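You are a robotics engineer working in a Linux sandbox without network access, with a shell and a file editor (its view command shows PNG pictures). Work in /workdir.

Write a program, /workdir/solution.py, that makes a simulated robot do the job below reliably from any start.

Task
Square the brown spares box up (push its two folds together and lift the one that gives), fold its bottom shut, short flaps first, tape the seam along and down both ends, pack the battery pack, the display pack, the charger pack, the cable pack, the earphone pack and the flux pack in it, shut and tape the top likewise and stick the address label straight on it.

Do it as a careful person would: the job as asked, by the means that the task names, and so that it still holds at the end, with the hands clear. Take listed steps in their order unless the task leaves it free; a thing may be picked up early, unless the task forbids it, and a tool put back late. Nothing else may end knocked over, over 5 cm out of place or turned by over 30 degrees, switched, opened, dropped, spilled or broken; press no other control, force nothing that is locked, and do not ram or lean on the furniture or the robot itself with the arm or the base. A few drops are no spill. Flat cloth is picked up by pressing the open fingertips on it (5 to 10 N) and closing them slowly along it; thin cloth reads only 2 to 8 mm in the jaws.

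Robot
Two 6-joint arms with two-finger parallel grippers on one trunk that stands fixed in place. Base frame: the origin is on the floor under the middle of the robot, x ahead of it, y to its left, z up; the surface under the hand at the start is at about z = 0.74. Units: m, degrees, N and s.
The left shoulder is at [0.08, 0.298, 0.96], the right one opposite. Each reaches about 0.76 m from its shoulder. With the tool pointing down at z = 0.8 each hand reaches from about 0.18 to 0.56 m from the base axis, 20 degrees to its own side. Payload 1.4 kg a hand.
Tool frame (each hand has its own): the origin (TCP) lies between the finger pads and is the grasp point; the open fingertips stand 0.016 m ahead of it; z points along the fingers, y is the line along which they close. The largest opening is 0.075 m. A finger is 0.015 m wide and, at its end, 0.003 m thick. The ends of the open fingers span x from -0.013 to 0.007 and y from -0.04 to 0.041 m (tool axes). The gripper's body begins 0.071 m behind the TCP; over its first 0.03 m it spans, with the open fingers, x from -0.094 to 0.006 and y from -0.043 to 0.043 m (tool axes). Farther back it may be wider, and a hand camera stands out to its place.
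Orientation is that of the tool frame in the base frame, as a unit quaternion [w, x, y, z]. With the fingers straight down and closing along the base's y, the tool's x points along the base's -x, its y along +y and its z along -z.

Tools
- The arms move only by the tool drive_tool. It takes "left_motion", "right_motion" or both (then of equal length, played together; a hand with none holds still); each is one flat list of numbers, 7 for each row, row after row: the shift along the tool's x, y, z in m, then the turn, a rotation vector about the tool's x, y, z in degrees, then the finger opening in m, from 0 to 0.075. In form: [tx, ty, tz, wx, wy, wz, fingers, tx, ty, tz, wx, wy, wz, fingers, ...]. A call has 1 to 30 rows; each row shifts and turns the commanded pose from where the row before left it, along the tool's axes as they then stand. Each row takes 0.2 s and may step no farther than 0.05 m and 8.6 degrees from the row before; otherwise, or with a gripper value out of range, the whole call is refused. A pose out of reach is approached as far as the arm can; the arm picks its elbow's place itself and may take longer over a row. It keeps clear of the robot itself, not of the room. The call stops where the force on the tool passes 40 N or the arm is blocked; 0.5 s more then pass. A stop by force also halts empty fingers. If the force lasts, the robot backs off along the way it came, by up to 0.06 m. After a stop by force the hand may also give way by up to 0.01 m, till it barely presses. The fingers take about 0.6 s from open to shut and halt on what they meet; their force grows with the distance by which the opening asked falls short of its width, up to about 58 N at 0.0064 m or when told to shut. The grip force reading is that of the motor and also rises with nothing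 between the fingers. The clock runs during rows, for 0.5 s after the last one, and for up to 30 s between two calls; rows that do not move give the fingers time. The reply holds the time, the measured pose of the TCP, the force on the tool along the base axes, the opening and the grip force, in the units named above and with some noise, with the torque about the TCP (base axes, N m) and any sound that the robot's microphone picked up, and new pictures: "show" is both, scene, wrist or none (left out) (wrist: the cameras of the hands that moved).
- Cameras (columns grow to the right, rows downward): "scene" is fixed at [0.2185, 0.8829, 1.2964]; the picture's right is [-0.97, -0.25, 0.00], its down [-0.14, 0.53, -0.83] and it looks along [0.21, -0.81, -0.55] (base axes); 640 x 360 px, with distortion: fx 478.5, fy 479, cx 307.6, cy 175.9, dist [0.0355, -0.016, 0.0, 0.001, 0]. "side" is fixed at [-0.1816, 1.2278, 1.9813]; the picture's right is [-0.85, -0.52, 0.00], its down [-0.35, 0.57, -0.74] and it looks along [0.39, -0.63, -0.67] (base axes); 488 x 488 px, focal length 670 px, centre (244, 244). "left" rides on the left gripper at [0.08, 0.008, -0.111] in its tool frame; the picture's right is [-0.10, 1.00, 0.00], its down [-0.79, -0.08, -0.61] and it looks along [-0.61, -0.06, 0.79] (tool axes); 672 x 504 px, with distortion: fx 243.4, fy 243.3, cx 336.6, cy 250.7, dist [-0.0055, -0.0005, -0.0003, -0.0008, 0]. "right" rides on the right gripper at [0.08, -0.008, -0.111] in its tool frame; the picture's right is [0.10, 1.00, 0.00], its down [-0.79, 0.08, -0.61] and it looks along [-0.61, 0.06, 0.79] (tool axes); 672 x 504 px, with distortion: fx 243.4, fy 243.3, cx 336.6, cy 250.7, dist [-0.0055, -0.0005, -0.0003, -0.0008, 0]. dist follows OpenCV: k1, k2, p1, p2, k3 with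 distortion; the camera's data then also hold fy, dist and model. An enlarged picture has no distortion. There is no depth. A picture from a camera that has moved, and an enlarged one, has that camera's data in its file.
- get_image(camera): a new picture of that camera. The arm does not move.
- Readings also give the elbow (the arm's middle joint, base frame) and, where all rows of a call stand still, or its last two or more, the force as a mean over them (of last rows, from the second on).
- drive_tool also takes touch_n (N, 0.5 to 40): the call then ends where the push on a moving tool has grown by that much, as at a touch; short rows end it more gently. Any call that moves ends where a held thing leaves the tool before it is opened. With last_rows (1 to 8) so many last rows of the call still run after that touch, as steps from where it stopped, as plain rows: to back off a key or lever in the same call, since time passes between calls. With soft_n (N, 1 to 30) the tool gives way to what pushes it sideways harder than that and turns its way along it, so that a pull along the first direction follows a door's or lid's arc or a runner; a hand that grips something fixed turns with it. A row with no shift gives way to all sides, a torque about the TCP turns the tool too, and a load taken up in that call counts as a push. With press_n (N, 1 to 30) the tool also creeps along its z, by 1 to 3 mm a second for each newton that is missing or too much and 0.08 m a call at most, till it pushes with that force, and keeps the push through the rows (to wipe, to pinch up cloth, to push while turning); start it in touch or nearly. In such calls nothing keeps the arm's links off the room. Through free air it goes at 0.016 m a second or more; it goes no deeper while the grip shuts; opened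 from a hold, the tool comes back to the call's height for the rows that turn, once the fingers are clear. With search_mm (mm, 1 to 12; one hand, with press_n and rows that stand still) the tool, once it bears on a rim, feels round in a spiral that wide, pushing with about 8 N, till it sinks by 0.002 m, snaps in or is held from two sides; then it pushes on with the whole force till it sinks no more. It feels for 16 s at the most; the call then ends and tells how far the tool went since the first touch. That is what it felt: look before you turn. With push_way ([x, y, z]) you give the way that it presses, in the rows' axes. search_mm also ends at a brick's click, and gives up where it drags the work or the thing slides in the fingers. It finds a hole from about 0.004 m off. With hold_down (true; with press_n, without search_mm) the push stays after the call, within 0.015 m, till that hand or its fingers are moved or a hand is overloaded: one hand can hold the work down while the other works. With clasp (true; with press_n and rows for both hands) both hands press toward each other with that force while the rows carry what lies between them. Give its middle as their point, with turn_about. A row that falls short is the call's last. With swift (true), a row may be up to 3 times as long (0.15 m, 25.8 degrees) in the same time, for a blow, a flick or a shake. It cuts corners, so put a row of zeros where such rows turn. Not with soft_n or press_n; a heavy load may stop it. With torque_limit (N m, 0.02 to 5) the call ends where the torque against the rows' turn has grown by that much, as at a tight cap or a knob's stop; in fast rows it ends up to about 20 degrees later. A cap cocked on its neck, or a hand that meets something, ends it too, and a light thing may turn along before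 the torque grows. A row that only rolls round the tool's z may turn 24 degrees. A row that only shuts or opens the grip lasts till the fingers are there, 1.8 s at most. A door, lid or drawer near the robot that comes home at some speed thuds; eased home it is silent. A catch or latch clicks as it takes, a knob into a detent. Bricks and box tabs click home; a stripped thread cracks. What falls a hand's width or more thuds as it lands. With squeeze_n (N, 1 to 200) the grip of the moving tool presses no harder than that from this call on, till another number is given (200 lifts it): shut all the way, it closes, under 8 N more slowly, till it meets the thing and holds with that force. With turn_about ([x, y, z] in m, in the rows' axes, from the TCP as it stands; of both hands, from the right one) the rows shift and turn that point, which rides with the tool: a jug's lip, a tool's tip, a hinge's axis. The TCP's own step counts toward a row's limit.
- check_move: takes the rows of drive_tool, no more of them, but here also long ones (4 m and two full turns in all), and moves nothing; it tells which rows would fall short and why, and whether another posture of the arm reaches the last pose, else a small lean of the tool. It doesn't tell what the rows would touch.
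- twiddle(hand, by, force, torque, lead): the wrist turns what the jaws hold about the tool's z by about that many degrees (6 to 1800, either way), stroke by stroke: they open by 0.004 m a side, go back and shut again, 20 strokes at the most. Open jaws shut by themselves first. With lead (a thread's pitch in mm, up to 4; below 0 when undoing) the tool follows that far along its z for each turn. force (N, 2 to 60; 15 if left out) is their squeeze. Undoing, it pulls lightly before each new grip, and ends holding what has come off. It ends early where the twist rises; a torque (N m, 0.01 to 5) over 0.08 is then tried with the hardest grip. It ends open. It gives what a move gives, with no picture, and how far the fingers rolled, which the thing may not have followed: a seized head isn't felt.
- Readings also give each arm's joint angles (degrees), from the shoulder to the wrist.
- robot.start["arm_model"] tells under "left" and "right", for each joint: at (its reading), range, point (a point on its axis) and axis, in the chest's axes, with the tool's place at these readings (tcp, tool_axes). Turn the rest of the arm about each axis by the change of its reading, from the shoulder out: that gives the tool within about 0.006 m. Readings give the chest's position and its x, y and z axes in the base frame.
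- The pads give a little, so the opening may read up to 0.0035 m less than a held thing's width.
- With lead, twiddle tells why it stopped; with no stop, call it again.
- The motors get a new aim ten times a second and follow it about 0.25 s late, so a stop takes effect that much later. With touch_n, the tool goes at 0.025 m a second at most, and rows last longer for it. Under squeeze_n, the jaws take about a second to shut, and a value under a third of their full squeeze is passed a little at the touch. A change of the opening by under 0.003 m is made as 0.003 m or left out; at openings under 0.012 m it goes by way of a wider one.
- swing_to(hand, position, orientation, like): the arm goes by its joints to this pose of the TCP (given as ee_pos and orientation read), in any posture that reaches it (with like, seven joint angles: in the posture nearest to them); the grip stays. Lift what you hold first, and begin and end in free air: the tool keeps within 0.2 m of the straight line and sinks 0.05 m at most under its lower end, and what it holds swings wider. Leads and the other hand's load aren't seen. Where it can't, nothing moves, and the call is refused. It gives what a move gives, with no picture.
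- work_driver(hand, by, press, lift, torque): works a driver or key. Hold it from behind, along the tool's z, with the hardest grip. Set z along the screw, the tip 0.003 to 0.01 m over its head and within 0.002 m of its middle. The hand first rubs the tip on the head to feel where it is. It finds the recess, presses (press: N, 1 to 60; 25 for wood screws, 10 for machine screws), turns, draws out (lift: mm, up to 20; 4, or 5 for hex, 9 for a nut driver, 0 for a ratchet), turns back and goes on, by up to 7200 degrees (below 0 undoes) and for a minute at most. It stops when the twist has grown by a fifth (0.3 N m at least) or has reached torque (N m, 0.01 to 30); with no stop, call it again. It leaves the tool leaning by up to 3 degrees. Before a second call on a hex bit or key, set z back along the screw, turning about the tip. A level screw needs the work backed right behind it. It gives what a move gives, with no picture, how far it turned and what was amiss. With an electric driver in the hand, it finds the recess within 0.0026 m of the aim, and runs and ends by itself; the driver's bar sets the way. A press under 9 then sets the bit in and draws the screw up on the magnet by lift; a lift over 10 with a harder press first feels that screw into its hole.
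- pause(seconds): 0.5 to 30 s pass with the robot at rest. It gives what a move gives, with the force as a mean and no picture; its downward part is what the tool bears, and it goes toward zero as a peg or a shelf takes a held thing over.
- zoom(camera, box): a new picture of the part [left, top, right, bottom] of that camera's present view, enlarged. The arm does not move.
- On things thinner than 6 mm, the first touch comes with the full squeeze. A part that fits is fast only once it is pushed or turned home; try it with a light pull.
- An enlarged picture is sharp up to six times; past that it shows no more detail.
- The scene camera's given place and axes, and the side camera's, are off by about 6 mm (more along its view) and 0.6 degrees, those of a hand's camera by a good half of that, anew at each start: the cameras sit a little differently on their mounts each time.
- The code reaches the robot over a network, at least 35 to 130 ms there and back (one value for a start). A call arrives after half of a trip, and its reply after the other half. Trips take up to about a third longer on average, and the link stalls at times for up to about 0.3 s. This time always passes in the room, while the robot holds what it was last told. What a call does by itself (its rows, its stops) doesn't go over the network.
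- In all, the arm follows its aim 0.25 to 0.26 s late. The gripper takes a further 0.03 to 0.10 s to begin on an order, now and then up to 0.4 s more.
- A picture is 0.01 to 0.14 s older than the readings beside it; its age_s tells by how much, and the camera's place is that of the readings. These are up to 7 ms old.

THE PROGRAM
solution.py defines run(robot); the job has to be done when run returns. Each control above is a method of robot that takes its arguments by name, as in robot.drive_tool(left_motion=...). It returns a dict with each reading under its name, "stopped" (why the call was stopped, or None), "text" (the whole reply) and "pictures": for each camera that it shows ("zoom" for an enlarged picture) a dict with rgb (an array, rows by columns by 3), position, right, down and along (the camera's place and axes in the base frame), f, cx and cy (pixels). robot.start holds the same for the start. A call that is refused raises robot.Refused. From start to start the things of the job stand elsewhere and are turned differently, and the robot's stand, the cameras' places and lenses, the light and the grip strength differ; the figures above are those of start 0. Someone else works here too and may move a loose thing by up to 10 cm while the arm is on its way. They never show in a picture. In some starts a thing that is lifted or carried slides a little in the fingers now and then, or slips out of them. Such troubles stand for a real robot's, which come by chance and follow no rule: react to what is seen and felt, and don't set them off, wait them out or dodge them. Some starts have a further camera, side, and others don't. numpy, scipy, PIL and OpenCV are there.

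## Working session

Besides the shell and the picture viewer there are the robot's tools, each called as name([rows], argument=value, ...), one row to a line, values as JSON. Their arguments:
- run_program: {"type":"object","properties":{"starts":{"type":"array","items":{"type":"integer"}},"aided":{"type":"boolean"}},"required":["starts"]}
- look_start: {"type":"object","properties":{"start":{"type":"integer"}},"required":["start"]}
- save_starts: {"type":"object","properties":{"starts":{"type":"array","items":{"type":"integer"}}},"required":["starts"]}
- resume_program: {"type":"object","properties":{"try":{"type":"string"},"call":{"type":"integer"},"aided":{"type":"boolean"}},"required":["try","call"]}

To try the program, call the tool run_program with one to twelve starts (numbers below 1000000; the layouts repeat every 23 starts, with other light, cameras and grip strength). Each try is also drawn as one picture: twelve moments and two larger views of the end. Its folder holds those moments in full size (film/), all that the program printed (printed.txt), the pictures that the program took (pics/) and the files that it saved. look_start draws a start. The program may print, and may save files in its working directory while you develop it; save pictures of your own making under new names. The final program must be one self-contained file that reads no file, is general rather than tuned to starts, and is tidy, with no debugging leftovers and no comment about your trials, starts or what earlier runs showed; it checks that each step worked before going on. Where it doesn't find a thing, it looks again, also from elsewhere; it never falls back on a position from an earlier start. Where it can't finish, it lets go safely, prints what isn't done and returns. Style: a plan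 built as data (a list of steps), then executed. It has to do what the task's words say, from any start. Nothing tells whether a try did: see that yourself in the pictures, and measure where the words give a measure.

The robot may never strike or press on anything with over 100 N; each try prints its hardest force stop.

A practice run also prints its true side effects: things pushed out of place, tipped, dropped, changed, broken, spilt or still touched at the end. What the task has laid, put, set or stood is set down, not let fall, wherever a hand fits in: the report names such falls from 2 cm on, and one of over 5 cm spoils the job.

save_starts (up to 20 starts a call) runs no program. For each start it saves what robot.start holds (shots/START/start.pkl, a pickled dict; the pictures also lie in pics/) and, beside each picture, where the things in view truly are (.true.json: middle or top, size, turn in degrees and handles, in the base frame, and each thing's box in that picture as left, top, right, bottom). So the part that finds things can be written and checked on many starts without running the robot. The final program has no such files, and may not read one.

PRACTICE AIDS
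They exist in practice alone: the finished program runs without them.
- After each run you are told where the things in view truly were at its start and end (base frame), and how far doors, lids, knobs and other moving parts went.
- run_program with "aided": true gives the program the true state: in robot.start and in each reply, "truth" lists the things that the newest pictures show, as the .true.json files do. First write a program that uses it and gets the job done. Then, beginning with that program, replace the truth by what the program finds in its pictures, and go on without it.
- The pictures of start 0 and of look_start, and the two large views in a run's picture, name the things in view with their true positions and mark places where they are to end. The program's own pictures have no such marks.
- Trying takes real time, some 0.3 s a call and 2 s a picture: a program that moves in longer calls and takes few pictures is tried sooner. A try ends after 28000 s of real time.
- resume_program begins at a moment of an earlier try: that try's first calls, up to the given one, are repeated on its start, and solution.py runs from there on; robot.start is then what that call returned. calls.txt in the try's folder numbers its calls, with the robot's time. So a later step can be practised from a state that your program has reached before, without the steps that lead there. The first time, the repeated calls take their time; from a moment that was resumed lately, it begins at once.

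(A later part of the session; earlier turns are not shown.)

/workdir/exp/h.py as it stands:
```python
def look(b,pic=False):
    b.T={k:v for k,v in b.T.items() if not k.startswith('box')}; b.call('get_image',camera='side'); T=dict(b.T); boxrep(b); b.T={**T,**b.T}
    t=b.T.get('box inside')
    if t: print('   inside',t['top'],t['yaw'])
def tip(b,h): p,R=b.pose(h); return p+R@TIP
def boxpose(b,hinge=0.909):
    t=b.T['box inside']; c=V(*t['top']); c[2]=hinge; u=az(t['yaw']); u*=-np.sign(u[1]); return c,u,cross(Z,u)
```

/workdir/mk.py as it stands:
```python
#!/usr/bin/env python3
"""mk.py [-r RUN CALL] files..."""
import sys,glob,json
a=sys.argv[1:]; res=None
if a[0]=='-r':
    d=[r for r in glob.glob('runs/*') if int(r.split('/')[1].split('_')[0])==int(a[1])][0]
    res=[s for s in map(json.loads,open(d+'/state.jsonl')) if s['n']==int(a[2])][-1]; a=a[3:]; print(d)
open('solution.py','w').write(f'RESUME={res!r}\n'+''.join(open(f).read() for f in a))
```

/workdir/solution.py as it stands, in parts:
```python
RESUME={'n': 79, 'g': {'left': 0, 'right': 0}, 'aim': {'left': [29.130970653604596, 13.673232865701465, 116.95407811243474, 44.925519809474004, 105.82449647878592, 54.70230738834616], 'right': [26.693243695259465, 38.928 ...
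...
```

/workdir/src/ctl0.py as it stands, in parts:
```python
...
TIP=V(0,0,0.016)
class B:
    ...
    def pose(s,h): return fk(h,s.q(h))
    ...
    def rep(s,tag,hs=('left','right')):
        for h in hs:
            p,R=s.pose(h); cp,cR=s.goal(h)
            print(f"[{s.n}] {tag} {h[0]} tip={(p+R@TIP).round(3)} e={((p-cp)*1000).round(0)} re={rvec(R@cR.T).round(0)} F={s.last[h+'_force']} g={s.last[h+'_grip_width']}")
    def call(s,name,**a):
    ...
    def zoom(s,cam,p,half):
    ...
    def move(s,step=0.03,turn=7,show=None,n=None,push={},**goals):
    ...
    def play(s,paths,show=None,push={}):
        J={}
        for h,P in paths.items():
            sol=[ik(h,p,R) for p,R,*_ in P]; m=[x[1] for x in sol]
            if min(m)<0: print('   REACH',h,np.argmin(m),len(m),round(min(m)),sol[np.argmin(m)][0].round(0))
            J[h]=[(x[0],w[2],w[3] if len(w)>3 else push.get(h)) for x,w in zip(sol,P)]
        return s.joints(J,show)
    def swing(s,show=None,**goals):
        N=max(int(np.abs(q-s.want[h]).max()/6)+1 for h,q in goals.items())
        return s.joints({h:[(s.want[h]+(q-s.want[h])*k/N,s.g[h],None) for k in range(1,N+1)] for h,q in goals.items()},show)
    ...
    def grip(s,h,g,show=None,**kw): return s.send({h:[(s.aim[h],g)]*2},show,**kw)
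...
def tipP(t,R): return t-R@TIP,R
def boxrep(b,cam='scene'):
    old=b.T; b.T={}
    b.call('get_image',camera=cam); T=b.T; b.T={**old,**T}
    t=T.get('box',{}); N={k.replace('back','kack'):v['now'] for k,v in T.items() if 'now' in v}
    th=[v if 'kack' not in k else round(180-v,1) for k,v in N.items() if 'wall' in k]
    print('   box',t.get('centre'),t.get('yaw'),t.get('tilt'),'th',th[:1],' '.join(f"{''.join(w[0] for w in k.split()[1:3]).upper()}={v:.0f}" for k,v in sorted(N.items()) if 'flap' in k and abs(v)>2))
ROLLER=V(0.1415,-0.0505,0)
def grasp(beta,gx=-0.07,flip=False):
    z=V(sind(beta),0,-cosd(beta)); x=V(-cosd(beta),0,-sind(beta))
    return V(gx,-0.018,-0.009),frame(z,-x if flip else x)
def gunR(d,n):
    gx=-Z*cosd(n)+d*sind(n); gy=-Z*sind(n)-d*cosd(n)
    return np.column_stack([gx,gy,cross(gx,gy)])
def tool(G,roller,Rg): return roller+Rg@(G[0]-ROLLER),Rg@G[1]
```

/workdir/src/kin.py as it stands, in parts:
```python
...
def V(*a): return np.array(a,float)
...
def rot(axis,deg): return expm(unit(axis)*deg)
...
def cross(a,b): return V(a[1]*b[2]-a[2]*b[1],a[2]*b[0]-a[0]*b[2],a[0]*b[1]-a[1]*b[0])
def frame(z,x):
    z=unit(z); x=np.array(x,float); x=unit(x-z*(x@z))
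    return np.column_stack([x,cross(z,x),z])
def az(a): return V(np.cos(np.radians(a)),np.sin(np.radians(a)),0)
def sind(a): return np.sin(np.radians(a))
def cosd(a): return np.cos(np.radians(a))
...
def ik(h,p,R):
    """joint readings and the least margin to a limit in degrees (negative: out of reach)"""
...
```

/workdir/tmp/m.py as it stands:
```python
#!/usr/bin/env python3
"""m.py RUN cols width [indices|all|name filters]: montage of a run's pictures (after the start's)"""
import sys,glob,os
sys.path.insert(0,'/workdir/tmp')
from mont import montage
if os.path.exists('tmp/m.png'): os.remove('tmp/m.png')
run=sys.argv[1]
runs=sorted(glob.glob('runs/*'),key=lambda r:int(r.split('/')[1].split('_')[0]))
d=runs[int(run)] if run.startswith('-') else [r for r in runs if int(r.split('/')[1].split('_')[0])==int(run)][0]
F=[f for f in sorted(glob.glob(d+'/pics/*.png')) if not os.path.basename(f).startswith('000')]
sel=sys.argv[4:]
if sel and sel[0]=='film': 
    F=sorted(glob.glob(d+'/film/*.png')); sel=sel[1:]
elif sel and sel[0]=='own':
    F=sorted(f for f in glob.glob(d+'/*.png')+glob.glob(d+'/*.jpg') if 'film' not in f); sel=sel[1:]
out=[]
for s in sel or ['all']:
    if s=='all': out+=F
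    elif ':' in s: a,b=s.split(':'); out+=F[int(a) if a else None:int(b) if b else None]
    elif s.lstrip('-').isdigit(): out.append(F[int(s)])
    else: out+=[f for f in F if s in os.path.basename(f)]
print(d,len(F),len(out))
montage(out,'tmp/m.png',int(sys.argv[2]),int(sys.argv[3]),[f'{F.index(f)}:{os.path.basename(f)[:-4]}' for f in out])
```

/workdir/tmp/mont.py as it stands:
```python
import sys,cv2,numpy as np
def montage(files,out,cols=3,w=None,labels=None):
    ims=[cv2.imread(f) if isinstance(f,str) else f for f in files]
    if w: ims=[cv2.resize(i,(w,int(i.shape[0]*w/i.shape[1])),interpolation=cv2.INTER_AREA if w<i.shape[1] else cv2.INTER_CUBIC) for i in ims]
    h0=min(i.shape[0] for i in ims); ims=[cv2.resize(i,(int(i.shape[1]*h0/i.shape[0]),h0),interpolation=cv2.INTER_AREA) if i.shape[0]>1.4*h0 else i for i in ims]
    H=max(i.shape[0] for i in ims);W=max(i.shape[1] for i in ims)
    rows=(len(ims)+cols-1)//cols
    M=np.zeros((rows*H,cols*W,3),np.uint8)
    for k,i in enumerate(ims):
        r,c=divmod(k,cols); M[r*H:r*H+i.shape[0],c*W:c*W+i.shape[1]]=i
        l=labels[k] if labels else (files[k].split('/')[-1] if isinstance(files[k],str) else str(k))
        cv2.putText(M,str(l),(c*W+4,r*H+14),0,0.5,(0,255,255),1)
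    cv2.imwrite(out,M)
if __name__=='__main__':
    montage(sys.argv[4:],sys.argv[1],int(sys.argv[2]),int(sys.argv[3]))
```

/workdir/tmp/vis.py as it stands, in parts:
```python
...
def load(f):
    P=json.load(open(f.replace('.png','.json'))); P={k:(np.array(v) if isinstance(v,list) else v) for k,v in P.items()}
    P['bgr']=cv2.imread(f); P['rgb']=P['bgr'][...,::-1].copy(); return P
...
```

resume_program(try="032_start12", call=79, aided=true)

```text
start 12: the program ran to its end; ended at 137 s after 25 calls; force stops 1, the hardest at 46 N; side effects: none; picture: runs/033_start12/film.png
truly, at the start (base frame, m): brown spares box middle [0.317, 0.166, 0.742], turned -85.0 degrees; battery pack middle [0.385, 0.516, 0.751], turned 157.0 degrees; brown spares box inside top [0.275, 0.163, 0.818], turned -85.0 degrees; display pack middle [0.605, 0.454, 0.752], turned -148.0 degrees; charger pack middle [0.411, 0.372, 0.758], turned 83.0 degrees; cable pack middle [0.555, 0.154, 0.754], turned -22.0 degrees; earphone pack middle [0.569, 0.302, 0.755], turned 152.0 degrees; flux pack middle [0.527, 0.069, 0.756], turned 2.0 degrees; address label middle [0.509, -0.354, 0.815], turned -93.0 degrees; brown spares box left bottom flap middle [0.232, 0.194, 0.748], turned to 0.0 degrees (shut 90.0, open 0.0); brown spares box left wall middle [0.314, 0.201, 0.748], turned to 2.0 degrees (shut 90.0, open 0.0); brown spares box front bottom flap middle [0.231, 0.159, 0.742], turned to 0.0 degrees (shut 90.0, open 0.0); brown spares box left top flap middle [0.396, 0.209, 0.748], turned to 0.0 degrees (shut 90.0, open 0.0); label feeder middle [0.535, -0.355, 0.777], turned -93.0 degrees; brown spares box front top flap middle [0.403, 0.174, 0.742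], turned to 0.0 degrees (shut 90.0, open 0.0); red tape gun middle [0.489, -0.195, 0.769], turned 7.0 degrees
truly, at the end (base frame, m): brown spares box middle [0.308, -0.012, 0.864], turned -62.0 degrees; battery pack middle [0.385, 0.516, 0.751], turned 157.0 degrees; brown spares box inside top [0.376, 0.024, 0.906], turned -62.0 degrees; display pack middle [0.605, 0.454, 0.752], turned -148.0 degrees; charger pack middle [0.412, 0.375, 0.758], turned 83.0 degrees; cable pack middle [0.555, 0.154, 0.754], turned -22.0 degrees; earphone pack middle [0.569, 0.302, 0.755], turned 152.0 degrees; flux pack middle [0.527, 0.069, 0.756], turned 2.0 degrees; address label middle [0.509, -0.354, 0.815], turned -93.0 degrees; red tape gun middle [0.354, -0.291, 0.786], turned -92.0 degrees; brown spares box left bottom flap middle [0.342, 0.085, 0.905], turned to 95.3 degrees (shut 90.0, open 0.0); brown spares box left wall middle [0.326, 0.12, 0.864], turned to 87.4 degrees (shut 90.0, open 0.0); brown spares box back bottom flap middle [0.448, 0.054, 0.95], turned to -1.4 degrees (shut 90.0, open 0.0); brown spares box right wall middle [0.429, -0.078, 0.864], turned to 87.4 degrees (shut 90.0, open 0.0); brown spares box front bottom flap middle [0.308, -0.012, 0.95], turned to 0.9 degrees (shut 90.0, open 0.0); label feeder middle [0.535, -0.355, 0.777], turned -93.0 degrees
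truly, parts that move: brown spares box left bottom flap turns from 90 (shut) to 0 (open) degrees: 0 at the start, 0 to 157.4 on the way, 95.3 at the end; brown spares box left wall turns from 90 (shut) to 0 (open) degrees: 2 at the start, 2 to 87.8 on the way, 87.4 at the end; brown spares box front bottom flap turns from 90 (shut) to 0 (open) degrees: 0 at the start, -4.6 to 0.9 on the way, 0.9 at the end; brown spares box left top flap turns from 90 (shut) to 0 (open) degrees: 0 at the start, 0 to 1.3 on the way, 1.3 at the end; brown spares box front top flap turns from 90 (shut) to 0 (open) degrees: 0 at the start, 0 to 0 on the way, 0 at the end; brown spares box right bottom flap turns from 90 (shut) to 0 (open) degrees: 1.5 at the start, 1.5 to 154.1 on the way, 95.1 at the end; brown spares box back bottom flap turns from 90 (shut) to 0 (open) degrees: -1.5 at the start, -1.5 to -1.4 on the way, -1.4 at the end; brown spares box right wall turns from 90 (shut) to 0 (open) degrees: 86.8 at the start, 86.8 to 87.8 on the way, 87.4 at the end
LB=148 RB=143
[84] 105 l tip=[0.374 0.106 0.889] e=[-15.   9.  -7.] re=[ 1.  3. -1.] F=[-3.7, 3.9, -3.2] g=0.0
[84] 105 r tip=[ 0.446 -0.026  0.886] e=[  1.  -8. -11.] re=[-1.  1.  1.] F=[4.0, -3.4, -3.3] g=0.0
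   box [0.338, 0.004, 0.88] -64.0 96 th [87.5] LB=139 RB=133
[86] 90 l tip=[0.379 0.103 0.904] e=[-12.   9.  -4.] re=[ 1.  3. -1.] F=[-1.6, 3.7, -2.3] g=0.0
[86] 90 r tip=[ 0.449 -0.023  0.901] e=[ 5. -8. -7.] re=[-1. -0.  1.] F=[1.9, -2.7, -2.5] g=0.0
   box [0.327, -0.002, 0.895] -64.0 102 th [87.6] FB=-4 LB=122 RB=118
[88] 60 l tip=[0.388 0.099 0.938] e=[-1.  2.  3.] re=[ 0.  0. -1.] F=[0.0, -0.6, -2.5] g=0.0
[88] 60 r tip=[ 0.446 -0.021  0.931] e=[ 0. -2. -4.] re=[-0.  0.  0.] F=[-0.1, -0.1, -1.5] g=0.0
   box [0.308, -0.012, 0.864] -62.0 90 th [87.4] LB=95 RB=95
[90] 30 l tip=[0.379 0.115 0.956] e=[-2.  1.  1.] re=[-0.  0.  0.] F=[1.0, -1.9, 1.0] g=0.0
[90] 30 r tip=[ 0.454 -0.034  0.95 ] e=[ 0.  1. -5.] re=[ 0.  0. -0.] F=[-3.8, -1.5, -2.5] g=0.0
   box [0.308, -0.012, 0.864] -62.0 90 th [87.4] LB=95 RB=95
   box [0.308, -0.012, 0.864] -62.0 90 th [87.4] LB=95 RB=95
   inside [0.376, 0.024, 0.906] -62.0
[98] grip r tip=[ 0.444 -0.22   0.753] e=[ 2. -1.  9.] re=[ 0. -1.  0.] F=[-2.1, -0.1, 5.9] g=0.0217
{'name': 'red tape gun', 'centre': [0.493, -0.193, 0.882], 'size': [0.307, 0.125, 0.058], 'yaw': 9.0, 'tilt': 2, 'foot_top_z': [0.849, 0.916], 'handles': [[0.404, -0.226, 0.885]]}
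{'name': 'red tape gun', 'centre': [0.405, -0.288, 0.882], 'size': [0.307, 0.125, 0.058], 'yaw': -72.0, 'tilt': 10, 'foot_top_z': [0.824, 0.941], 'handles': [[0.36, -0.205, 0.898]]}
{'name': 'red tape gun', 'centre': [0.412, -0.288, 0.839], 'size': [0.307, 0.125, 0.058], 'yaw': -76.0, 'tilt': 6, 'foot_top_z': [0.8, 0.879], 'handles': [[0.373, -0.201, 0.841]]}
[101] hov r tip=[ 0.384 -0.242  0.818] e=[ 9. 22. 49.] re=[ 2. -3.  1.] F=[-13.6, 14.7, 32.4] g=0.0217
   TEXT ['stopped in row 2 (right hand): the force on the tool passed its limit at 46 N (the readings are from after the stop); the commanded pose is now the measured one']
   STOP stopped in row 2 (right hand): the force on the tool passed its limit at 46 N (the readings are from after the stop); the commanded pose is now the measured one
[102] down r tip=[ 0.384 -0.239  0.822] e=[0. 0. 0.] re=[0. 0. 0.] F=[-3.8, 2.3, 4.7] g=0.0217
{'name': 'red tape gun', 'centre': [0.354, -0.291, 0.786], 'size': [0.307, 0.125, 0.058], 'yaw': -92.0, 'tilt': 90, 'foot_top_z': [0.706, 0.865], 'handles': [[0.357, -0.201, 0.758]]}
```

```bash
cd /workdir
cat > exp/e19.py <<'E'
def run(robot):
    b=B(robot); c,u,v=boxpose(b)
    def F(s,phi,r,out=0,f=0):
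        tilt=np.interp(phi,[90,150],[18,10])
        R=frame(-Z*cosd(tilt)-s*u*sind(tilt)+0.36*v,-v)
        return (*tipP(c+s*u*(0.11+out-r*sind(phi))+Z*r*cosd(phi)+0.003*v,R),0,(TIP,-f*(s*u*cosd(phi)+Z*sind(phi))))
    both=lambda P:{h:[F(s,p,r,0,f) for p,r,f in P] for h,s in(('left',-1),('right',1))}
    for P in(((145,0.048,3),(137,0.053,1),(130,0.058,0)),((120,0.064,0),(110,0.068,0),(100,0.068,0),(85,0.068,0),(60,0.06,0),(30,0.06,0))):
        b.play(both(P)); b.rep(P[-1][0]); boxrep(b)
    b.move(left=F(-1,0,0.1,out=0.03)[:3],right=F(1,0,0.1,out=0.03)[:3]); look(b)
    H='right'
    c=V(0.489,-0.195,0.769); Rg=rot(Z,7)
    G=grasp(0,-0.05); p,R=c+Rg@G[0],Rg@G[1]
    b.move(right=(V(0.38,-0.24,0.96),frame(-Z+0.25*X,-X),0.06))
    b.move(right=(p+0.06*Z,R))
    b.move(right=(p-0.003*Z,R),step=0.01); b.grip(H,0); b.rep('grip',[H]); b.load[H]=(3.6,V(-0.08,0.02,0))
    b.move(right=(p+0.12*Z,R),step=0.03,show='wrist'); print(b.T['red tape gun'])
    c=V(0.36,-0.30,0.769); Rg=rot(Z,-80); p,R=c+Rg@G[0],Rg@G[1]
    b.move(right=(p+0.12*Z,R),show='wrist'); print(b.T['red tape gun']); b.move(right=(p+0.025*Z,R),show='wrist'); print(b.T['red tape gun']); b.rep('hov',[H]); b.load[H]=None
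    b.move(right=(p,R),step=0.006); b.rep('down',[H]); b.grip(H,0.06)
    b.move(right=(p+0.09*Z,R),show='wrist'); print(b.T['red tape gun'])
    b.move(right=(V(0.33,-0.27,0.92),frame(-Z+0.25*X,-X),0)); look(b)
E
./mk.py -r 32 79 src/kin.py src/ctl0.py exp/h.py exp/e19.py
```

```text
runs/032_start12
```

resume_program(try="032_start12", call=79, aided=true)

```text
start 12: the program ran to its end; ended at 138 s after 20 calls; force stops 0; side effects: none; picture: runs/034_start12/film.png
truly, at the start (base frame, m): brown spares box middle [0.317, 0.166, 0.742], turned -85.0 degrees; battery pack middle [0.385, 0.516, 0.751], turned 157.0 degrees; brown spares box inside top [0.275, 0.163, 0.818], turned -85.0 degrees; display pack middle [0.605, 0.454, 0.752], turned -148.0 degrees; charger pack middle [0.411, 0.372, 0.758], turned 83.0 degrees; cable pack middle [0.555, 0.154, 0.754], turned -22.0 degrees; earphone pack middle [0.569, 0.302, 0.755], turned 152.0 degrees; flux pack middle [0.527, 0.069, 0.756], turned 2.0 degrees; address label middle [0.509, -0.354, 0.815], turned -93.0 degrees; brown spares box left bottom flap middle [0.232, 0.194, 0.748], turned to 0.0 degrees (shut 90.0, open 0.0); brown spares box left wall middle [0.314, 0.201, 0.748], turned to 2.0 degrees (shut 90.0, open 0.0); brown spares box front bottom flap middle [0.231, 0.159, 0.742], turned to 0.0 degrees (shut 90.0, open 0.0); brown spares box left top flap middle [0.396, 0.209, 0.748], turned to 0.0 degrees (shut 90.0, open 0.0); label feeder middle [0.535, -0.355, 0.777], turned -93.0 degrees; brown spares box front top flap middle [0.403, 0.174, 0.742], turned to 0.0 degrees (shut 90.0, open 0.0); red tape gun middle [0.489, -0.195, 0.769], turned 7.0 degrees
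truly, at the end (base frame, m): brown spares box middle [0.318, -0.01, 0.864], turned -53.0 degrees; battery pack middle [0.385, 0.516, 0.751], turned 157.0 degrees; brown spares box inside top [0.379, 0.036, 0.906], turned -53.0 degrees; display pack middle [0.605, 0.454, 0.752], turned -148.0 degrees; charger pack middle [0.412, 0.375, 0.758], turned 83.0 degrees; cable pack middle [0.555, 0.154, 0.754], turned -22.0 degrees; earphone pack middle [0.569, 0.302, 0.755], turned 152.0 degrees; flux pack middle [0.527, 0.069, 0.756], turned 2.0 degrees; address label middle [0.509, -0.354, 0.815], turned -93.0 degrees; brown spares box left bottom flap middle [0.335, 0.092, 0.906], turned to 93.9 degrees (shut 90.0, open 0.0); brown spares box back bottom flap middle [0.444, 0.078, 0.95], turned to -1.2 degrees (shut 90.0, open 0.0); red tape gun middle [0.376, -0.291, 0.769], turned -82.0 degrees; brown spares box left wall middle [0.313, 0.123, 0.864], turned to 87.9 degrees (shut 90.0, open 0.0); brown spares box front bottom flap middle [0.317, -0.01, 0.95], turned to -0.5 degrees (shut 90.0, open 0.0); brown spares box back wall middle [0.444, 0.078, 0.864], turned to 92.1 degrees (shut 90.0, open 0.0); brown spares box right bottom flap middle [0.426, -0.024, 0.906], turned to 92.7 degrees (shut 90.0, open 0.0)
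truly, parts that move: brown spares box left bottom flap turns from 90 (shut) to 0 (open) degrees: 0 at the start, 0 to 156.8 on the way, 93.9 at the end; brown spares box left wall turns from 90 (shut) to 0 (open) degrees: 2 at the start, 2 to 87.9 on the way, 87.9 at the end; brown spares box front bottom flap turns from 90 (shut) to 0 (open) degrees: 0 at the start, -1.1 to 0 on the way, -0.5 at the end; brown spares box left top flap turns from 90 (shut) to 0 (open) degrees: 0 at the start, 0 to 1.3 on the way, 1.2 at the end; brown spares box front top flap turns from 90 (shut) to 0 (open) degrees: 0 at the start, 0 to 0 on the way, 0 at the end; brown spares box right bottom flap turns from 90 (shut) to 0 (open) degrees: 154.1 at the start, 92.7 to 154.1 on the way, 92.7 at the end; brown spares box right wall turns from 90 (shut) to 0 (open) degrees: 87.8 at the start, 87.8 to 87.9 on the way, 87.9 at the end; brown spares box right top flap turns from 90 (shut) to 0 (open) degrees: -0 at the start, -0 to -0 on the way, -0 at the end
[80] 130 l tip=[0.374 0.109 0.87 ] e=[-15.  11.  -2.] re=[ 2.  3. -2.] F=[-7.1, 10.3, 2.2] g=0.0
[80] 130 r tip=[ 0.452 -0.034  0.867] e=[  6. -14.  -5.] re=[-1. -0.  0.] F=[4.0, -6.3, -1.5] g=0.0
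   box [0.346, 0.005, 0.864] -64.0 90 th [87.9] LB=152 RB=148
[82] 30 l tip=[0.38  0.111 0.965] e=[-3. -0.  4.] re=[-0. -0. -1.] F=[-1.7, -0.6, -2.5] g=0.0
[82] 30 r tip=[ 0.45  -0.033  0.946] e=[ -2.  -0. -15.] re=[-1.  2.  0.] F=[-2.0, -0.5, -2.5] g=0.0
   box [0.318, -0.01, 0.864] -53.0 90 th [87.9] LB=94 RB=93
   box [0.318, -0.01, 0.864] -53.0 90 th [87.9] LB=94 RB=93
   inside [0.379, 0.036, 0.906] -53.0
[90] grip r tip=[ 0.441 -0.219  0.751] e=[-1.  0. 10.] re=[0. 0. 1.] F=[-0.7, 0.1, 7.6] g=0.0217
{'name': 'red tape gun', 'centre': [0.496, -0.193, 0.874], 'size': [0.307, 0.125, 0.058], 'yaw': 10.0, 'tilt': 1, 'foot_top_z': [0.842, 0.905], 'handles': [[0.407, -0.226, 0.875]]}
{'name': 'red tape gun', 'centre': [0.362, -0.287, 0.879], 'size': [0.307, 0.125, 0.058], 'yaw': -74.0, 'tilt': 5, 'foot_top_z': [0.836, 0.923], 'handles': [[0.32, -0.203, 0.886]]}
{'name': 'red tape gun', 'centre': [0.355, -0.288, 0.783], 'size': [0.307, 0.125, 0.058], 'yaw': -76.0, 'tilt': 5, 'foot_top_z': [0.74, 0.827], 'handles': [[0.315, -0.202, 0.791]]}
[93] hov r tip=[ 0.325 -0.237  0.77 ] e=[-8. 16.  1.] re=[4. 1. 1.] F=[0.4, 4.3, -2.7] g=0.0217
[94] down r tip=[ 0.333 -0.239  0.752] e=[-1. 15.  8.] re=[2. 0. 2.] F=[-2.1, 11.9, 12.6] g=0.0223
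{'name': 'red tape gun', 'centre': [0.376, -0.291, 0.769], 'size': [0.307, 0.125, 0.058], 'yaw': -82.0, 'tilt': 0, 'foot_top_z': [0.74, 0.798], 'handles': [[0.346, -0.201, 0.769]]}
   box [0.318, -0.01, 0.864] -53.0 90 th [87.9] LB=94 RB=93
   inside [0.379, 0.036, 0.906] -53.0
```

```bash
cd /workdir
cat > tmp/k3.py <<'E'
exec(open('src/kin.py').read()); RESUME=None; exec(open('src/ctl0.py').read())
def path(c,u,top,beta=0):
    G=grasp(beta,-0.05,True); d=-u; out=[]
    for s,z,n in((0.122,-0.05,0),(0.122,0.012,0),(0.09,0.012,-25),(0,0.012,-40),(-0.11,0.012,-50),(-0.122,-0.05,-55),(-0.122,-0.05,-30)):
        out.append(ik('right',*tool(G,V(c[0],c[1],top+z)+s*u,gunR(d,n))))
    return out
for top in(0.916,0.846):
  for beta in(0,20):
    print('top',top,'beta',beta)
    for a in(-80,-65,-53,-40):
        print(a,' | '.join(' '.join(f"{min(m for q,m in path((x,y),az(a),top,beta)):4.0f}" for y in(-0.04,0.03,0.1)) for x in(0.36,0.40,0.44,0.48)))
for q,m in path((0.379,0.036),az(-53),0.916): print(q.round(0),round(m))
E
python3 tmp/k3.py
```

```text
top 0.916 beta 0
-80   18    2  -67 |   22   -5  -73 |   26  -15  -82 |   30  -28  -93
-65   26   26    1 |   32   31   -3 |   37   35   -9 |   41   39  -17
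-53   33   35   35 |   33   39   39 |   33   42   43 |   34   43   47
-40   26   32   41 |   26   32   41 |   26   33   41 |   27   33   42
top 0.916 beta 20
-80  -48 -121 -194 |  -38 -111 -183 |  -38 -107 -178 |  -45 -111 -180
-65   15  -20  -87 |   18  -17  -82 |   22  -19  -84 |   26  -25  -89
-53   20   20  -17 |   24   24  -15 |   29   28  -17 |   34   32  -22
-40   27   28   28 |   32   32   32 |   38   37   37 |   43   35   17
top 0.846 beta 0
-80    8    6  -63 |   15   -1  -70 |   23  -11  -79 |   26  -23  -90
-65   16   21    5 |   24   25    2 |   26   27   -4 |   28   30  -13
-53   19   25   27 |   19   27   29 |   20   30   32 |   21   32   36
-40    8   19   30 |    8   18   29 |    9   19   30 |   10   20   31
top 0.846 beta 20
-80  -32 -106 -180 |  -23  -96 -170 |  -22  -94 -166 |  -29  -98 -168
-65   15   -3  -73 |   18    1  -69 |   22   -1  -70 |   26   -7  -75
-53   20   20    1 |   24   24    3 |   29   28    2 |   34   32   -2
-40   27   28   28 |   32   32   32 |   38   37   37 |   43   42   41
[ 22.  -1. 134. -43.  75.   0.] 41
[ 22.  -6. 124. -27.  75.   0.] 51
[ 48.  -7. 126. -29. 101. -25.] 49
[ 71.   7. 118. -35. 124. -40.] 53
[ 86.  29.  95. -34. 139. -50.] 39
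[ 88.  40.  96. -46. 141. -55.] 37
[ 81.  22. 110. -42. 134. -30.] 44
```

```bash
cd /workdir && cat >> exp/h.py <<'E'
def clasp(b,m,u,gap,F=0,**k):
    v=cross(Z,u); H=lambda s: frame(s*u*0.6-0.75*Z+0.33*v,-v)
    b.move(left=(*tipP(m-(0.1135+gap)*u,H(1)),0),right=(*tipP(m+(0.1135+gap)*u,H(-1)),0),push=dict(left=(TIP,F*u),right=(TIP,-F*u)),**k)
E
cat > exp/e20.py <<'E'
def run(robot):
    b=B(robot); c,u,v=boxpose(b,0.88)
    clasp(b,c+0.04*Z,u,0.04); clasp(b,c,u,0.012,step=0.02); clasp(b,c,u,0,3,n=4)
    c=V(0.44,-0.005,0.881); u=az(-60); clasp(b,c,u,0,3,step=0.008); clasp(b,c,u,0.02,step=0.006); clasp(b,c+0.12*Z,u,0.04); look(b)
    c,u,v=boxpose(b,0.913)
    RL=frame(u*sind(52)-Z*cosd(52),-u); RR=frame(-u*sind(32)-Z*cosd(32)+0.3*v,-v)
    def F(s,phi,r,f=0,out=0):
        nrm=s*v*cosd(phi)+Z*sind(phi)
        t=c+s*v*(0.075-r*sind(phi))+Z*r*cosd(phi)+(0.004+out)*nrm+(-0.07 if s>0 else -0.05)*u
        return (*tipP(t,RL if s>0 else RR),0,(TIP,-f*nrm))
    b.move(left=F(1,0,0.11,out=0.025)[:3],right=F(-1,0,0.11,out=0.025)[:3])
    b.move(left=F(1,0,0.058,out=0.02)[:3],right=F(-1,0,0.056,out=0.02)[:3],step=0.015); b.rep('pre'); look(b)
    for ph in((0,5,10,17,25,32,40),(48,56,64,72,80,86,90)):
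        f=lambda p: np.interp(p,[0,25,90],[1,7,8])
        b.play(dict(left=[F(1,p,np.interp(p,[0,90],[0.058,0.063]),f(p)) for p in ph],right=[F(-1,p,np.interp(p,[0,90],[0.056,0.048]),f(p)*1.15) for p in ph])); b.rep(ph[-1]); look(b)
    t=c-0.07*u+0.003*Z
    b.move(left=(*tipP(t+0.003*v,RL),0.036),n=4,push=dict(left=(TIP,-7*Z))); b.rep('open'); look(b)
    b.move(left=(*tipP(t,RL),0.036),n=3,push=dict(left=(TIP,-20*Z)))
    b.move(right=F(-1,90,0.048)[:3],n=2); b.move(right=F(-1,90,0.048,out=0.06)[:3]); b.rep('hold'); look(b); b.zoom('scene',c,0.2)
E
./mk.py -r 34 99 src/kin.py src/ctl0.py exp/h.py exp/e20.py
```

```text
runs/034_start12
```

resume_program(try="034_start12", call=99, aided=true)

```text
start 12: the program ran to its end; ended at 165 s after 27 calls; force stops 0; side effects: so carton back bottom is still touched; so carton front bottom is still touched; picture: runs/035_start12/film.png
truly, at the start (base frame, m): brown spares box middle [0.317, 0.166, 0.742], turned -85.0 degrees; battery pack middle [0.385, 0.516, 0.751], turned 157.0 degrees; brown spares box inside top [0.275, 0.163, 0.818], turned -85.0 degrees; display pack middle [0.605, 0.454, 0.752], turned -148.0 degrees; charger pack middle [0.411, 0.372, 0.758], turned 83.0 degrees; cable pack middle [0.555, 0.154, 0.754], turned -22.0 degrees; earphone pack middle [0.569, 0.302, 0.755], turned 152.0 degrees; flux pack middle [0.527, 0.069, 0.756], turned 2.0 degrees; address label middle [0.509, -0.354, 0.815], turned -93.0 degrees; brown spares box left bottom flap middle [0.232, 0.194, 0.748], turned to 0.0 degrees (shut 90.0, open 0.0); brown spares box left wall middle [0.314, 0.201, 0.748], turned to 2.0 degrees (shut 90.0, open 0.0); brown spares box front bottom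 flap middle [0.231, 0.159, 0.742], turned to 0.0 degrees (shut 90.0, open 0.0); brown spares box left top flap middle [0.396, 0.209, 0.748], turned to 0.0 degrees (shut 90.0, open 0.0); label feeder middle [0.535, -0.355, 0.777], turned -93.0 degrees; brown spares box front top flap middle [0.403, 0.174, 0.742], turned to 0.0 degrees (shut 90.0, open 0.0); red tape gun middle [0.489, -0.195, 0.769], turned 7.0 degrees
truly, at the end (base frame, m): brown spares box middle [0.382, -0.047, 0.864], turned -51.0 degrees; battery pack middle [0.385, 0.516, 0.751], turned 157.0 degrees; brown spares box inside top [0.441, 0.001, 0.906], turned -51.0 degrees; display pack middle [0.605, 0.454, 0.752], turned -148.0 degrees; charger pack middle [0.412, 0.375, 0.758], turned 83.0 degrees; cable pack middle [0.555, 0.154, 0.754], turned -22.0 degrees; earphone pack middle [0.569, 0.302, 0.755], turned 152.0 degrees; flux pack middle [0.528, 0.07, 0.756], turned 2.0 degrees; address label middle [0.509, -0.354, 0.815], turned -93.0 degrees; brown spares box left bottom flap middle [0.395, 0.055, 0.906], turned to 93.8 degrees (shut 90.0, open 0.0); brown spares box left wall middle [0.373, 0.085, 0.864], turned to 87.4 degrees (shut 90.0, open 0.0); brown spares box front bottom flap middle [0.412, -0.023, 0.912], turned to 89.8 degrees (shut 90.0, open 0.0); brown spares box back bottom flap middle [0.475, 0.021, 0.912], turned to 90.4 degrees (shut 90.0, open 0.0); brown spares box back wall middle [0.505, 0.045, 0.864], turned to 92.6 degrees (shut 90.0, open 0.0); brown spares box right bottom flap middle [0.491, -0.057, 0.906], turned to 92.6 degrees (shut 90.0, open 0.0); brown spares box left top flap middle [0.373, 0.085, 0.782], turned to 1.2 degrees (shut 90.0, open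 0.0)
truly, parts that move: brown spares box left bottom flap turns from 90 (shut) to 0 (open) degrees: 0 at the start, 0 to 156.8 on the way, 93.8 at the end; brown spares box left wall turns from 90 (shut) to 0 (open) degrees: 2 at the start, 2 to 87.9 on the way, 87.4 at the end; brown spares box front bottom flap turns from 90 (shut) to 0 (open) degrees: 0 at the start, -1.1 to 90.4 on the way, 89.8 at the end; brown spares box left top flap turns from 90 (shut) to 0 (open) degrees: 0 at the start, 0 to 1.3 on the way, 1.2 at the end; brown spares box front top flap turns from 90 (shut) to 0 (open) degrees: 0 at the start, -1.1 to 2.3 on the way, -1.1 at the end; brown spares box right bottom flap turns from 90 (shut) to 0 (open) degrees: 154.1 at the start, 92.6 to 154.1 on the way, 92.6 at the end; brown spares box right wall turns from 90 (shut) to 0 (open) degrees: 87.8 at the start, 87.4 to 87.9 on the way, 87.4 at the end; brown spares box right top flap turns from 90 (shut) to 0 (open) degrees: -0 at the start, -0 to -0 on the way, -0 at the end
   REACH right 4 5 -29 [  6.  56.  24.  95.  48. -16.]
   box [0.372, -0.043, 0.864] -58.0 90 th [87.4] LB=94 RB=93
   inside [0.437, -0.002, 0.906] -58.0
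   REACH right 0 13 0 [  8.  48.  38.  88.  48. -14.]
[109] pre l tip=[0.48  0.112 0.97 ] e=[-3.  2. -0.] re=[0. 1. 0.] F=[0.9, 1.5, 1.8] g=0.0
[109] pre r tip=[ 0.326 -0.014  0.966] e=[-1. -2. -3.] re=[-1.  0.  0.] F=[-0.6, 0.0, 1.4] g=0.0
   box [0.372, -0.043, 0.864] -58.0 90 th [87.4] LB=94 RB=93
   inside [0.437, -0.002, 0.906] -58.0
[112] 40 l tip=[0.437 0.091 0.959] e=[ 3. 12. -2.] re=[ 2. -1.  2.] F=[8.2, 4.3, 5.5] g=0.0
[112] 40 r tip=[0.376 0.013 0.949] e=[ 3. -4. -7.] re=[-1.  0. -1.] F=[-9.0, -5.8, 2.7] g=0.0
   box [0.382, -0.048, 0.864] -51.0 90 th [87.4] FB=49 FT=2 KB=26 LB=94 RB=93
   inside [0.441, 0.001, 0.906] -51.0
[115] 90 l tip=[0.411 0.065 0.917] e=[1. 1. 0.] re=[ 0. -0.  1.] F=[-1.0, 1.1, 9.5] g=0.0
[115] 90 r tip=[0.387 0.024 0.916] e=[-1. -2. -1.] re=[-0.  0.  0.] F=[1.2, -1.6, 13.5] g=0.0
   box [0.385, -0.045, 0.864] -51.0 90 th [87.4] FB=90 KB=90 LB=94 RB=93
   inside [0.444, 0.004, 0.906] -51.0
[118] open l tip=[0.411 0.068 0.919] e=[8. 8. 3.] re=[ 1. -2.  2.] F=[4.8, 0.7, 6.2] g=0.0358
[118] open r tip=[0.386 0.024 0.915] e=[-2. -2. -2.] re=[-0.  1.  0.] F=[0.9, -2.3, 12.5] g=0.0
   box [0.384, -0.046, 0.864] -51.0 90 th [87.4] FB=90 KB=90 LB=94 RB=93
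   inside [0.443, 0.003, 0.906] -51.0
[123] hold l tip=[0.403 0.072 0.911] e=[ 2. 14. -4.] re=[2. 0. 4.] F=[2.3, 1.4, 17.7] g=0.0357
[123] hold r tip=[0.39  0.026 0.969] e=[ 3.  0. -8.] re=[-0. -0.  0.] F=[-2.9, -2.0, -1.9] g=0.0
   box [0.382, -0.047, 0.864] -51.0 90 th [87.4] FB=90 KB=90 LB=94 RB=93
   inside [0.441, 0.001, 0.906] -51.0
```

```bash
cd /workdir && python3 tmp/m.py 35 3 520 3 5 7 9 10 12
```

```text
runs/035_start12 14 6
```

View /workdir/tmp/m.png

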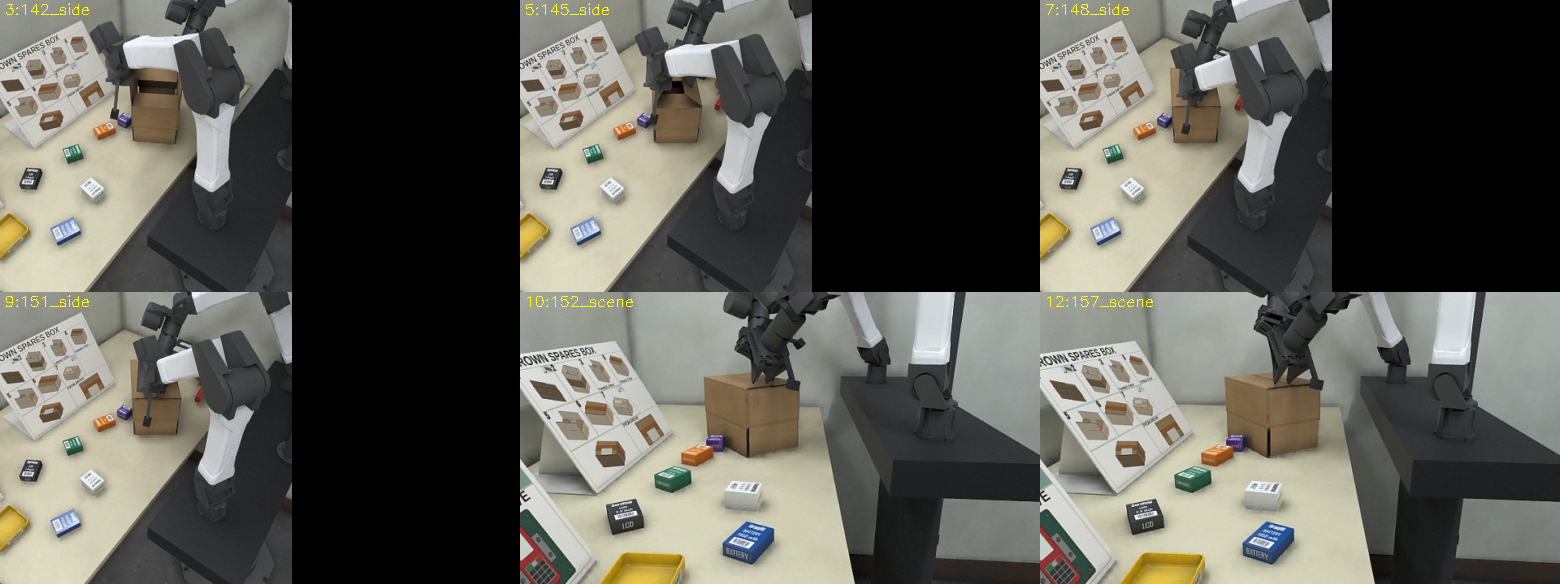

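```bash
cd /workdir
cat >> exp/h.py <<'E'
GF=grasp(0,-0.05,True); RT=GF[1].T@(ROLLER-GF[0])
def gunrep(b,tag,c,u,cam='scene'):
    v=cross(Z,u); m,M=b.pose('right'); Rg=M@GF[1].T; r=m+M@RT-c
    old=b.T.pop('red tape gun',None); b.call('get_image',camera=cam); t=b.T.get('red tape gun'); s=''
    if t:
        hd=V(*t['handles'][0]); g=V(*t['centre']); pc=m+Rg@(-GF[0]); ph=m+Rg@(V(-0.094,-0.018,0)-GF[0])
        s=f" centre err {((g-pc)@np.column_stack([u,v,Z])*1000).round()} handle err {((hd-ph)@np.column_stack([u,v,Z])*1000).round()}"
    F=V(*b.last['right_force']); bx=b.T['box']; 
    print(f"[{b.n}] {tag} roller uvz={(V(r@u,r@v,r[2])*1000).round()} n={np.degrees(np.arctan2(-Rg[2,1],-Rg[2,0])):.0f} Fuvz={V(F@u,F@v,F[2]).round(0)}{s} box {bx['centre']} {bx['yaw']} {bx['tilt']}",' '.join(f"{k[4].upper()}={t['now']:.0f}" for k,t in b.T.items() if k.startswith(('box front','box back')) and 'flap' in k and t['now']>5))
E
cat > exp/e21.py <<'E'
def run(robot):
    b=B(robot); c,u,v=boxpose(b,0.915); H='right'; d=-u
    t=b.T['red tape gun']; g=V(*t['centre']); Rg=rot(Z,t['yaw']); p,R=g+Rg@GF[0],Rg@GF[1]
    b.move(right=(V(0.34,-0.16,1.0),frame(-Z+0.4*X,-X),0.05))
    q=ik(H,p+0.1*Z,R)[0]; b.swing(right=q); b.move(right=(p+0.03*Z,R)); b.move(right=(p-0.002*Z,R),step=0.008); b.grip(H,0); b.rep('grip',[H])
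    b.load[H]=(3.6,V(0.08,0,0))
    b.move(right=(p+0.14*Z,R))
    P=lambda s,z,n,f=V(0,0,0): (*tool(GF,c+s*u+z*Z,gunR(d,n)),0,(RT,f))
    b.swing(right=ik(H,*P(0.2,0.0,0)[:2])[0]); gunrep(b,'up',c,u)
    b.move(right=P(0.14,-0.045,0)[:3],step=0.015); gunrep(b,'near',c,u); b.zoom('scene',c+0.1*u,0.2)
    b.play(dict(right=[P(0.13,-0.045,0),P(0.123,-0.045,0),P(0.122,-0.045,0,-4*u),P(0.122,-0.045,0,-8*u)])); gunrep(b,'wall',c,u)
    b.play(dict(right=[P(0.122,z,0,-8*u) for z in np.arange(-0.04,0,0.005)])); gunrep(b,'edge',c,u)
    b.play(dict(right=[P(0.11+0.012*cosd(a),0.012*sind(a),-a/6,-9*(u*cosd(a)+Z*sind(a))) for a in range(0,91,10)])); gunrep(b,'top',c,u); b.zoom('left',c+0.1*u,0.1)
    b.play(dict(right=[P(s,0.012,-15,-10*Z) for s in np.arange(0.1,0.02,-0.008)])); gunrep(b,'along',c,u); b.zoom('left',c+0.05*u,0.1); b.zoom('scene',c+0.05*u,0.15); b.zoom('side',c+0.05*u,0.15)
E
./mk.py -r 35 126 src/kin.py src/ctl0.py exp/h.py exp/e21.py
```

```text
runs/035_start12
```

resume_program(try="035_start12", call=126, aided=true)

```text
start 12: the program ran to its end; ended at 195 s after 23 calls; force stops 0; side effects: so carton back bottom is still touched; so gun is still touched; so carton front bottom is still touched; picture: runs/036_start12/film.png
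truly, at the start (base frame, m): brown spares box middle [0.317, 0.166, 0.742], turned -85.0 degrees; battery pack middle [0.385, 0.516, 0.751], turned 157.0 degrees; brown spares box inside top [0.275, 0.163, 0.818], turned -85.0 degrees; display pack middle [0.605, 0.454, 0.752], turned -148.0 degrees; charger pack middle [0.411, 0.372, 0.758], turned 83.0 degrees; cable pack middle [0.555, 0.154, 0.754], turned -22.0 degrees; earphone pack middle [0.569, 0.302, 0.755], turned 152.0 degrees; flux pack middle [0.527, 0.069, 0.756], turned 2.0 degrees; address label middle [0.509, -0.354, 0.815], turned -93.0 degrees; brown spares box left bottom flap middle [0.232, 0.194, 0.748], turned to 0.0 degrees (shut 90.0, open 0.0); brown spares box left wall middle [0.314, 0.201, 0.748], turned to 2.0 degrees (shut 90.0, open 0.0); brown spares box front bottom flap middle [0.231, 0.159, 0.742], turned to 0.0 degrees (shut 90.0, open 0.0); brown spares box left top flap middle [0.396, 0.209, 0.748], turned to 0.0 degrees (shut 90.0, open 0.0); label feeder middle [0.535, -0.355, 0.777], turned -93.0 degrees; brown spares box front top flap middle [0.403, 0.174, 0.742], turned to 0.0 degrees (shut 90.0, open 0.0); red tape gun middle [0.489, -0.195, 0.769], turned 7.0 degrees
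truly, at the end (base frame, m): brown spares box middle [0.368, -0.041, 0.872], turned -49.0 degrees; battery pack middle [0.385, 0.516, 0.751], turned 157.0 degrees; brown spares box inside top [0.424, 0.012, 0.914], turned -49.0 degrees; display pack middle [0.605, 0.454, 0.752], turned -148.0 degrees; charger pack middle [0.412, 0.375, 0.758], turned 83.0 degrees; cable pack middle [0.555, 0.154, 0.754], turned -22.0 degrees; earphone pack middle [0.569, 0.302, 0.755], turned 152.0 degrees; flux pack middle [0.528, 0.07, 0.756], turned 2.0 degrees; address label middle [0.509, -0.354, 0.815], turned -93.0 degrees; brown spares box left bottom flap middle [0.377, 0.064, 0.907], turned to 93.8 degrees (shut 90.0, open 0.0); brown spares box left wall middle [0.356, 0.092, 0.863], turned to 87.5 degrees (shut 90.0, open 0.0); brown spares box back bottom flap middle [0.457, 0.032, 0.92], turned to 90.5 degrees (shut 90.0, open 0.0); red tape gun middle [0.476, -0.103, 1.012], turned -77.0 degrees; brown spares box front bottom flap middle [0.392, -0.014, 0.932], turned to 70.8 degrees (shut 90.0, open 0.0); brown spares box back wall middle [0.489, 0.054, 0.872], turned to 92.5 degrees (shut 90.0, open 0.0); brown spares box right bottom flap middle [0.475, -0.046, 0.919], turned to 95.2 degrees (shut 90.0, open 0.0)
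truly, parts that move: brown spares box left bottom flap turns from 90 (shut) to 0 (open) degrees: 0 at the start, 0 to 93.9 on the way, 93.8 at the end; brown spares box left wall turns from 90 (shut) to 0 (open) degrees: 2 at the start, 2 to 87.9 on the way, 87.5 at the end; brown spares box front bottom flap turns from 90 (shut) to 0 (open) degrees: 0 at the start, -0.5 to 90.4 on the way, 70.8 at the end; brown spares box left top flap turns from 90 (shut) to 0 (open) degrees: 0 at the start, 0 to 1.2 on the way, 1.2 at the end; brown spares box front top flap turns from 90 (shut) to 0 (open) degrees: 0 at the start, 0 to 2.3 on the way, 2.3 at the end; brown spares box back bottom flap turns from 90 (shut) to 0 (open) degrees: -1.2 at the start, -1.2 to 90.5 on the way, 90.5 at the end; brown spares box back wall turns from 90 (shut) to 0 (open) degrees: 92.1 at the start, 92.1 to 92.6 on the way, 92.5 at the end; brown spares box right bottom flap turns from 90 (shut) to 0 (open) degrees: 92.7 at the start, 92.6 to 95.2 on the way, 95.2 at the end
[131] grip r tip=[ 0.349 -0.244  0.74 ] e=[-3. -0. -2.] re=[ 0.  0. -1.] F=[-1.1, 0.1, 5.3] g=0.0217
[134] up roller uvz=[197. -10. -10.] n=1 Fuvz=[-4. -4. -5.] centre err [-4. -2.  4.] handle err [-8. -5.  3.] box [0.381, -0.048, 0.864] -51.0 90 F=90 B=90
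[136] near roller uvz=[131.  -7. -55.] n=2 Fuvz=[ 3.  5. -4.] centre err [-1. -4.  1.] handle err [-5. -6.  0.] box [0.381, -0.048, 0.864] -51.0 90 F=90 B=90
[139] wall roller uvz=[115.  -5. -54.] n=2 Fuvz=[ 9.  3. -4.] centre err [ 4. -4.  2.] handle err [-3. -7. -0.] box [0.381, -0.048, 0.864] -51.0 90 F=90 B=90
   TEXT ['heard: rip']
[141] edge roller uvz=[110. -13. -24.] n=3 Fuvz=[ 6. -0. -9.] centre err [ 4. -4.  1.] handle err [-3. -7. -1.] box [0.378, -0.047, 0.866] -51.0 90 F=90 B=90
   TEXT ['heard: snap']
[143] top roller uvz=[115. -62. -64.] n=-13 Fuvz=[ 6.  6. -3.] centre err [ 2. -3.  2.] handle err [-4. -8. -0.] box [0.378, -0.047, 0.866] -51.0 90 F=90 B=90
[146] along roller uvz=[ 98. -71. -51.] n=-22 Fuvz=[11.  4. -2.] centre err [ 4. -3.  3.] handle err [ -3. -10.  -0.] box [0.368, -0.041, 0.872] -49.0 90 F=71 B=90
```

```bash
cd /workdir && python3 tmp/m.py 36 3 560 1:12
```

```text
runs/036_start12 12 11
```

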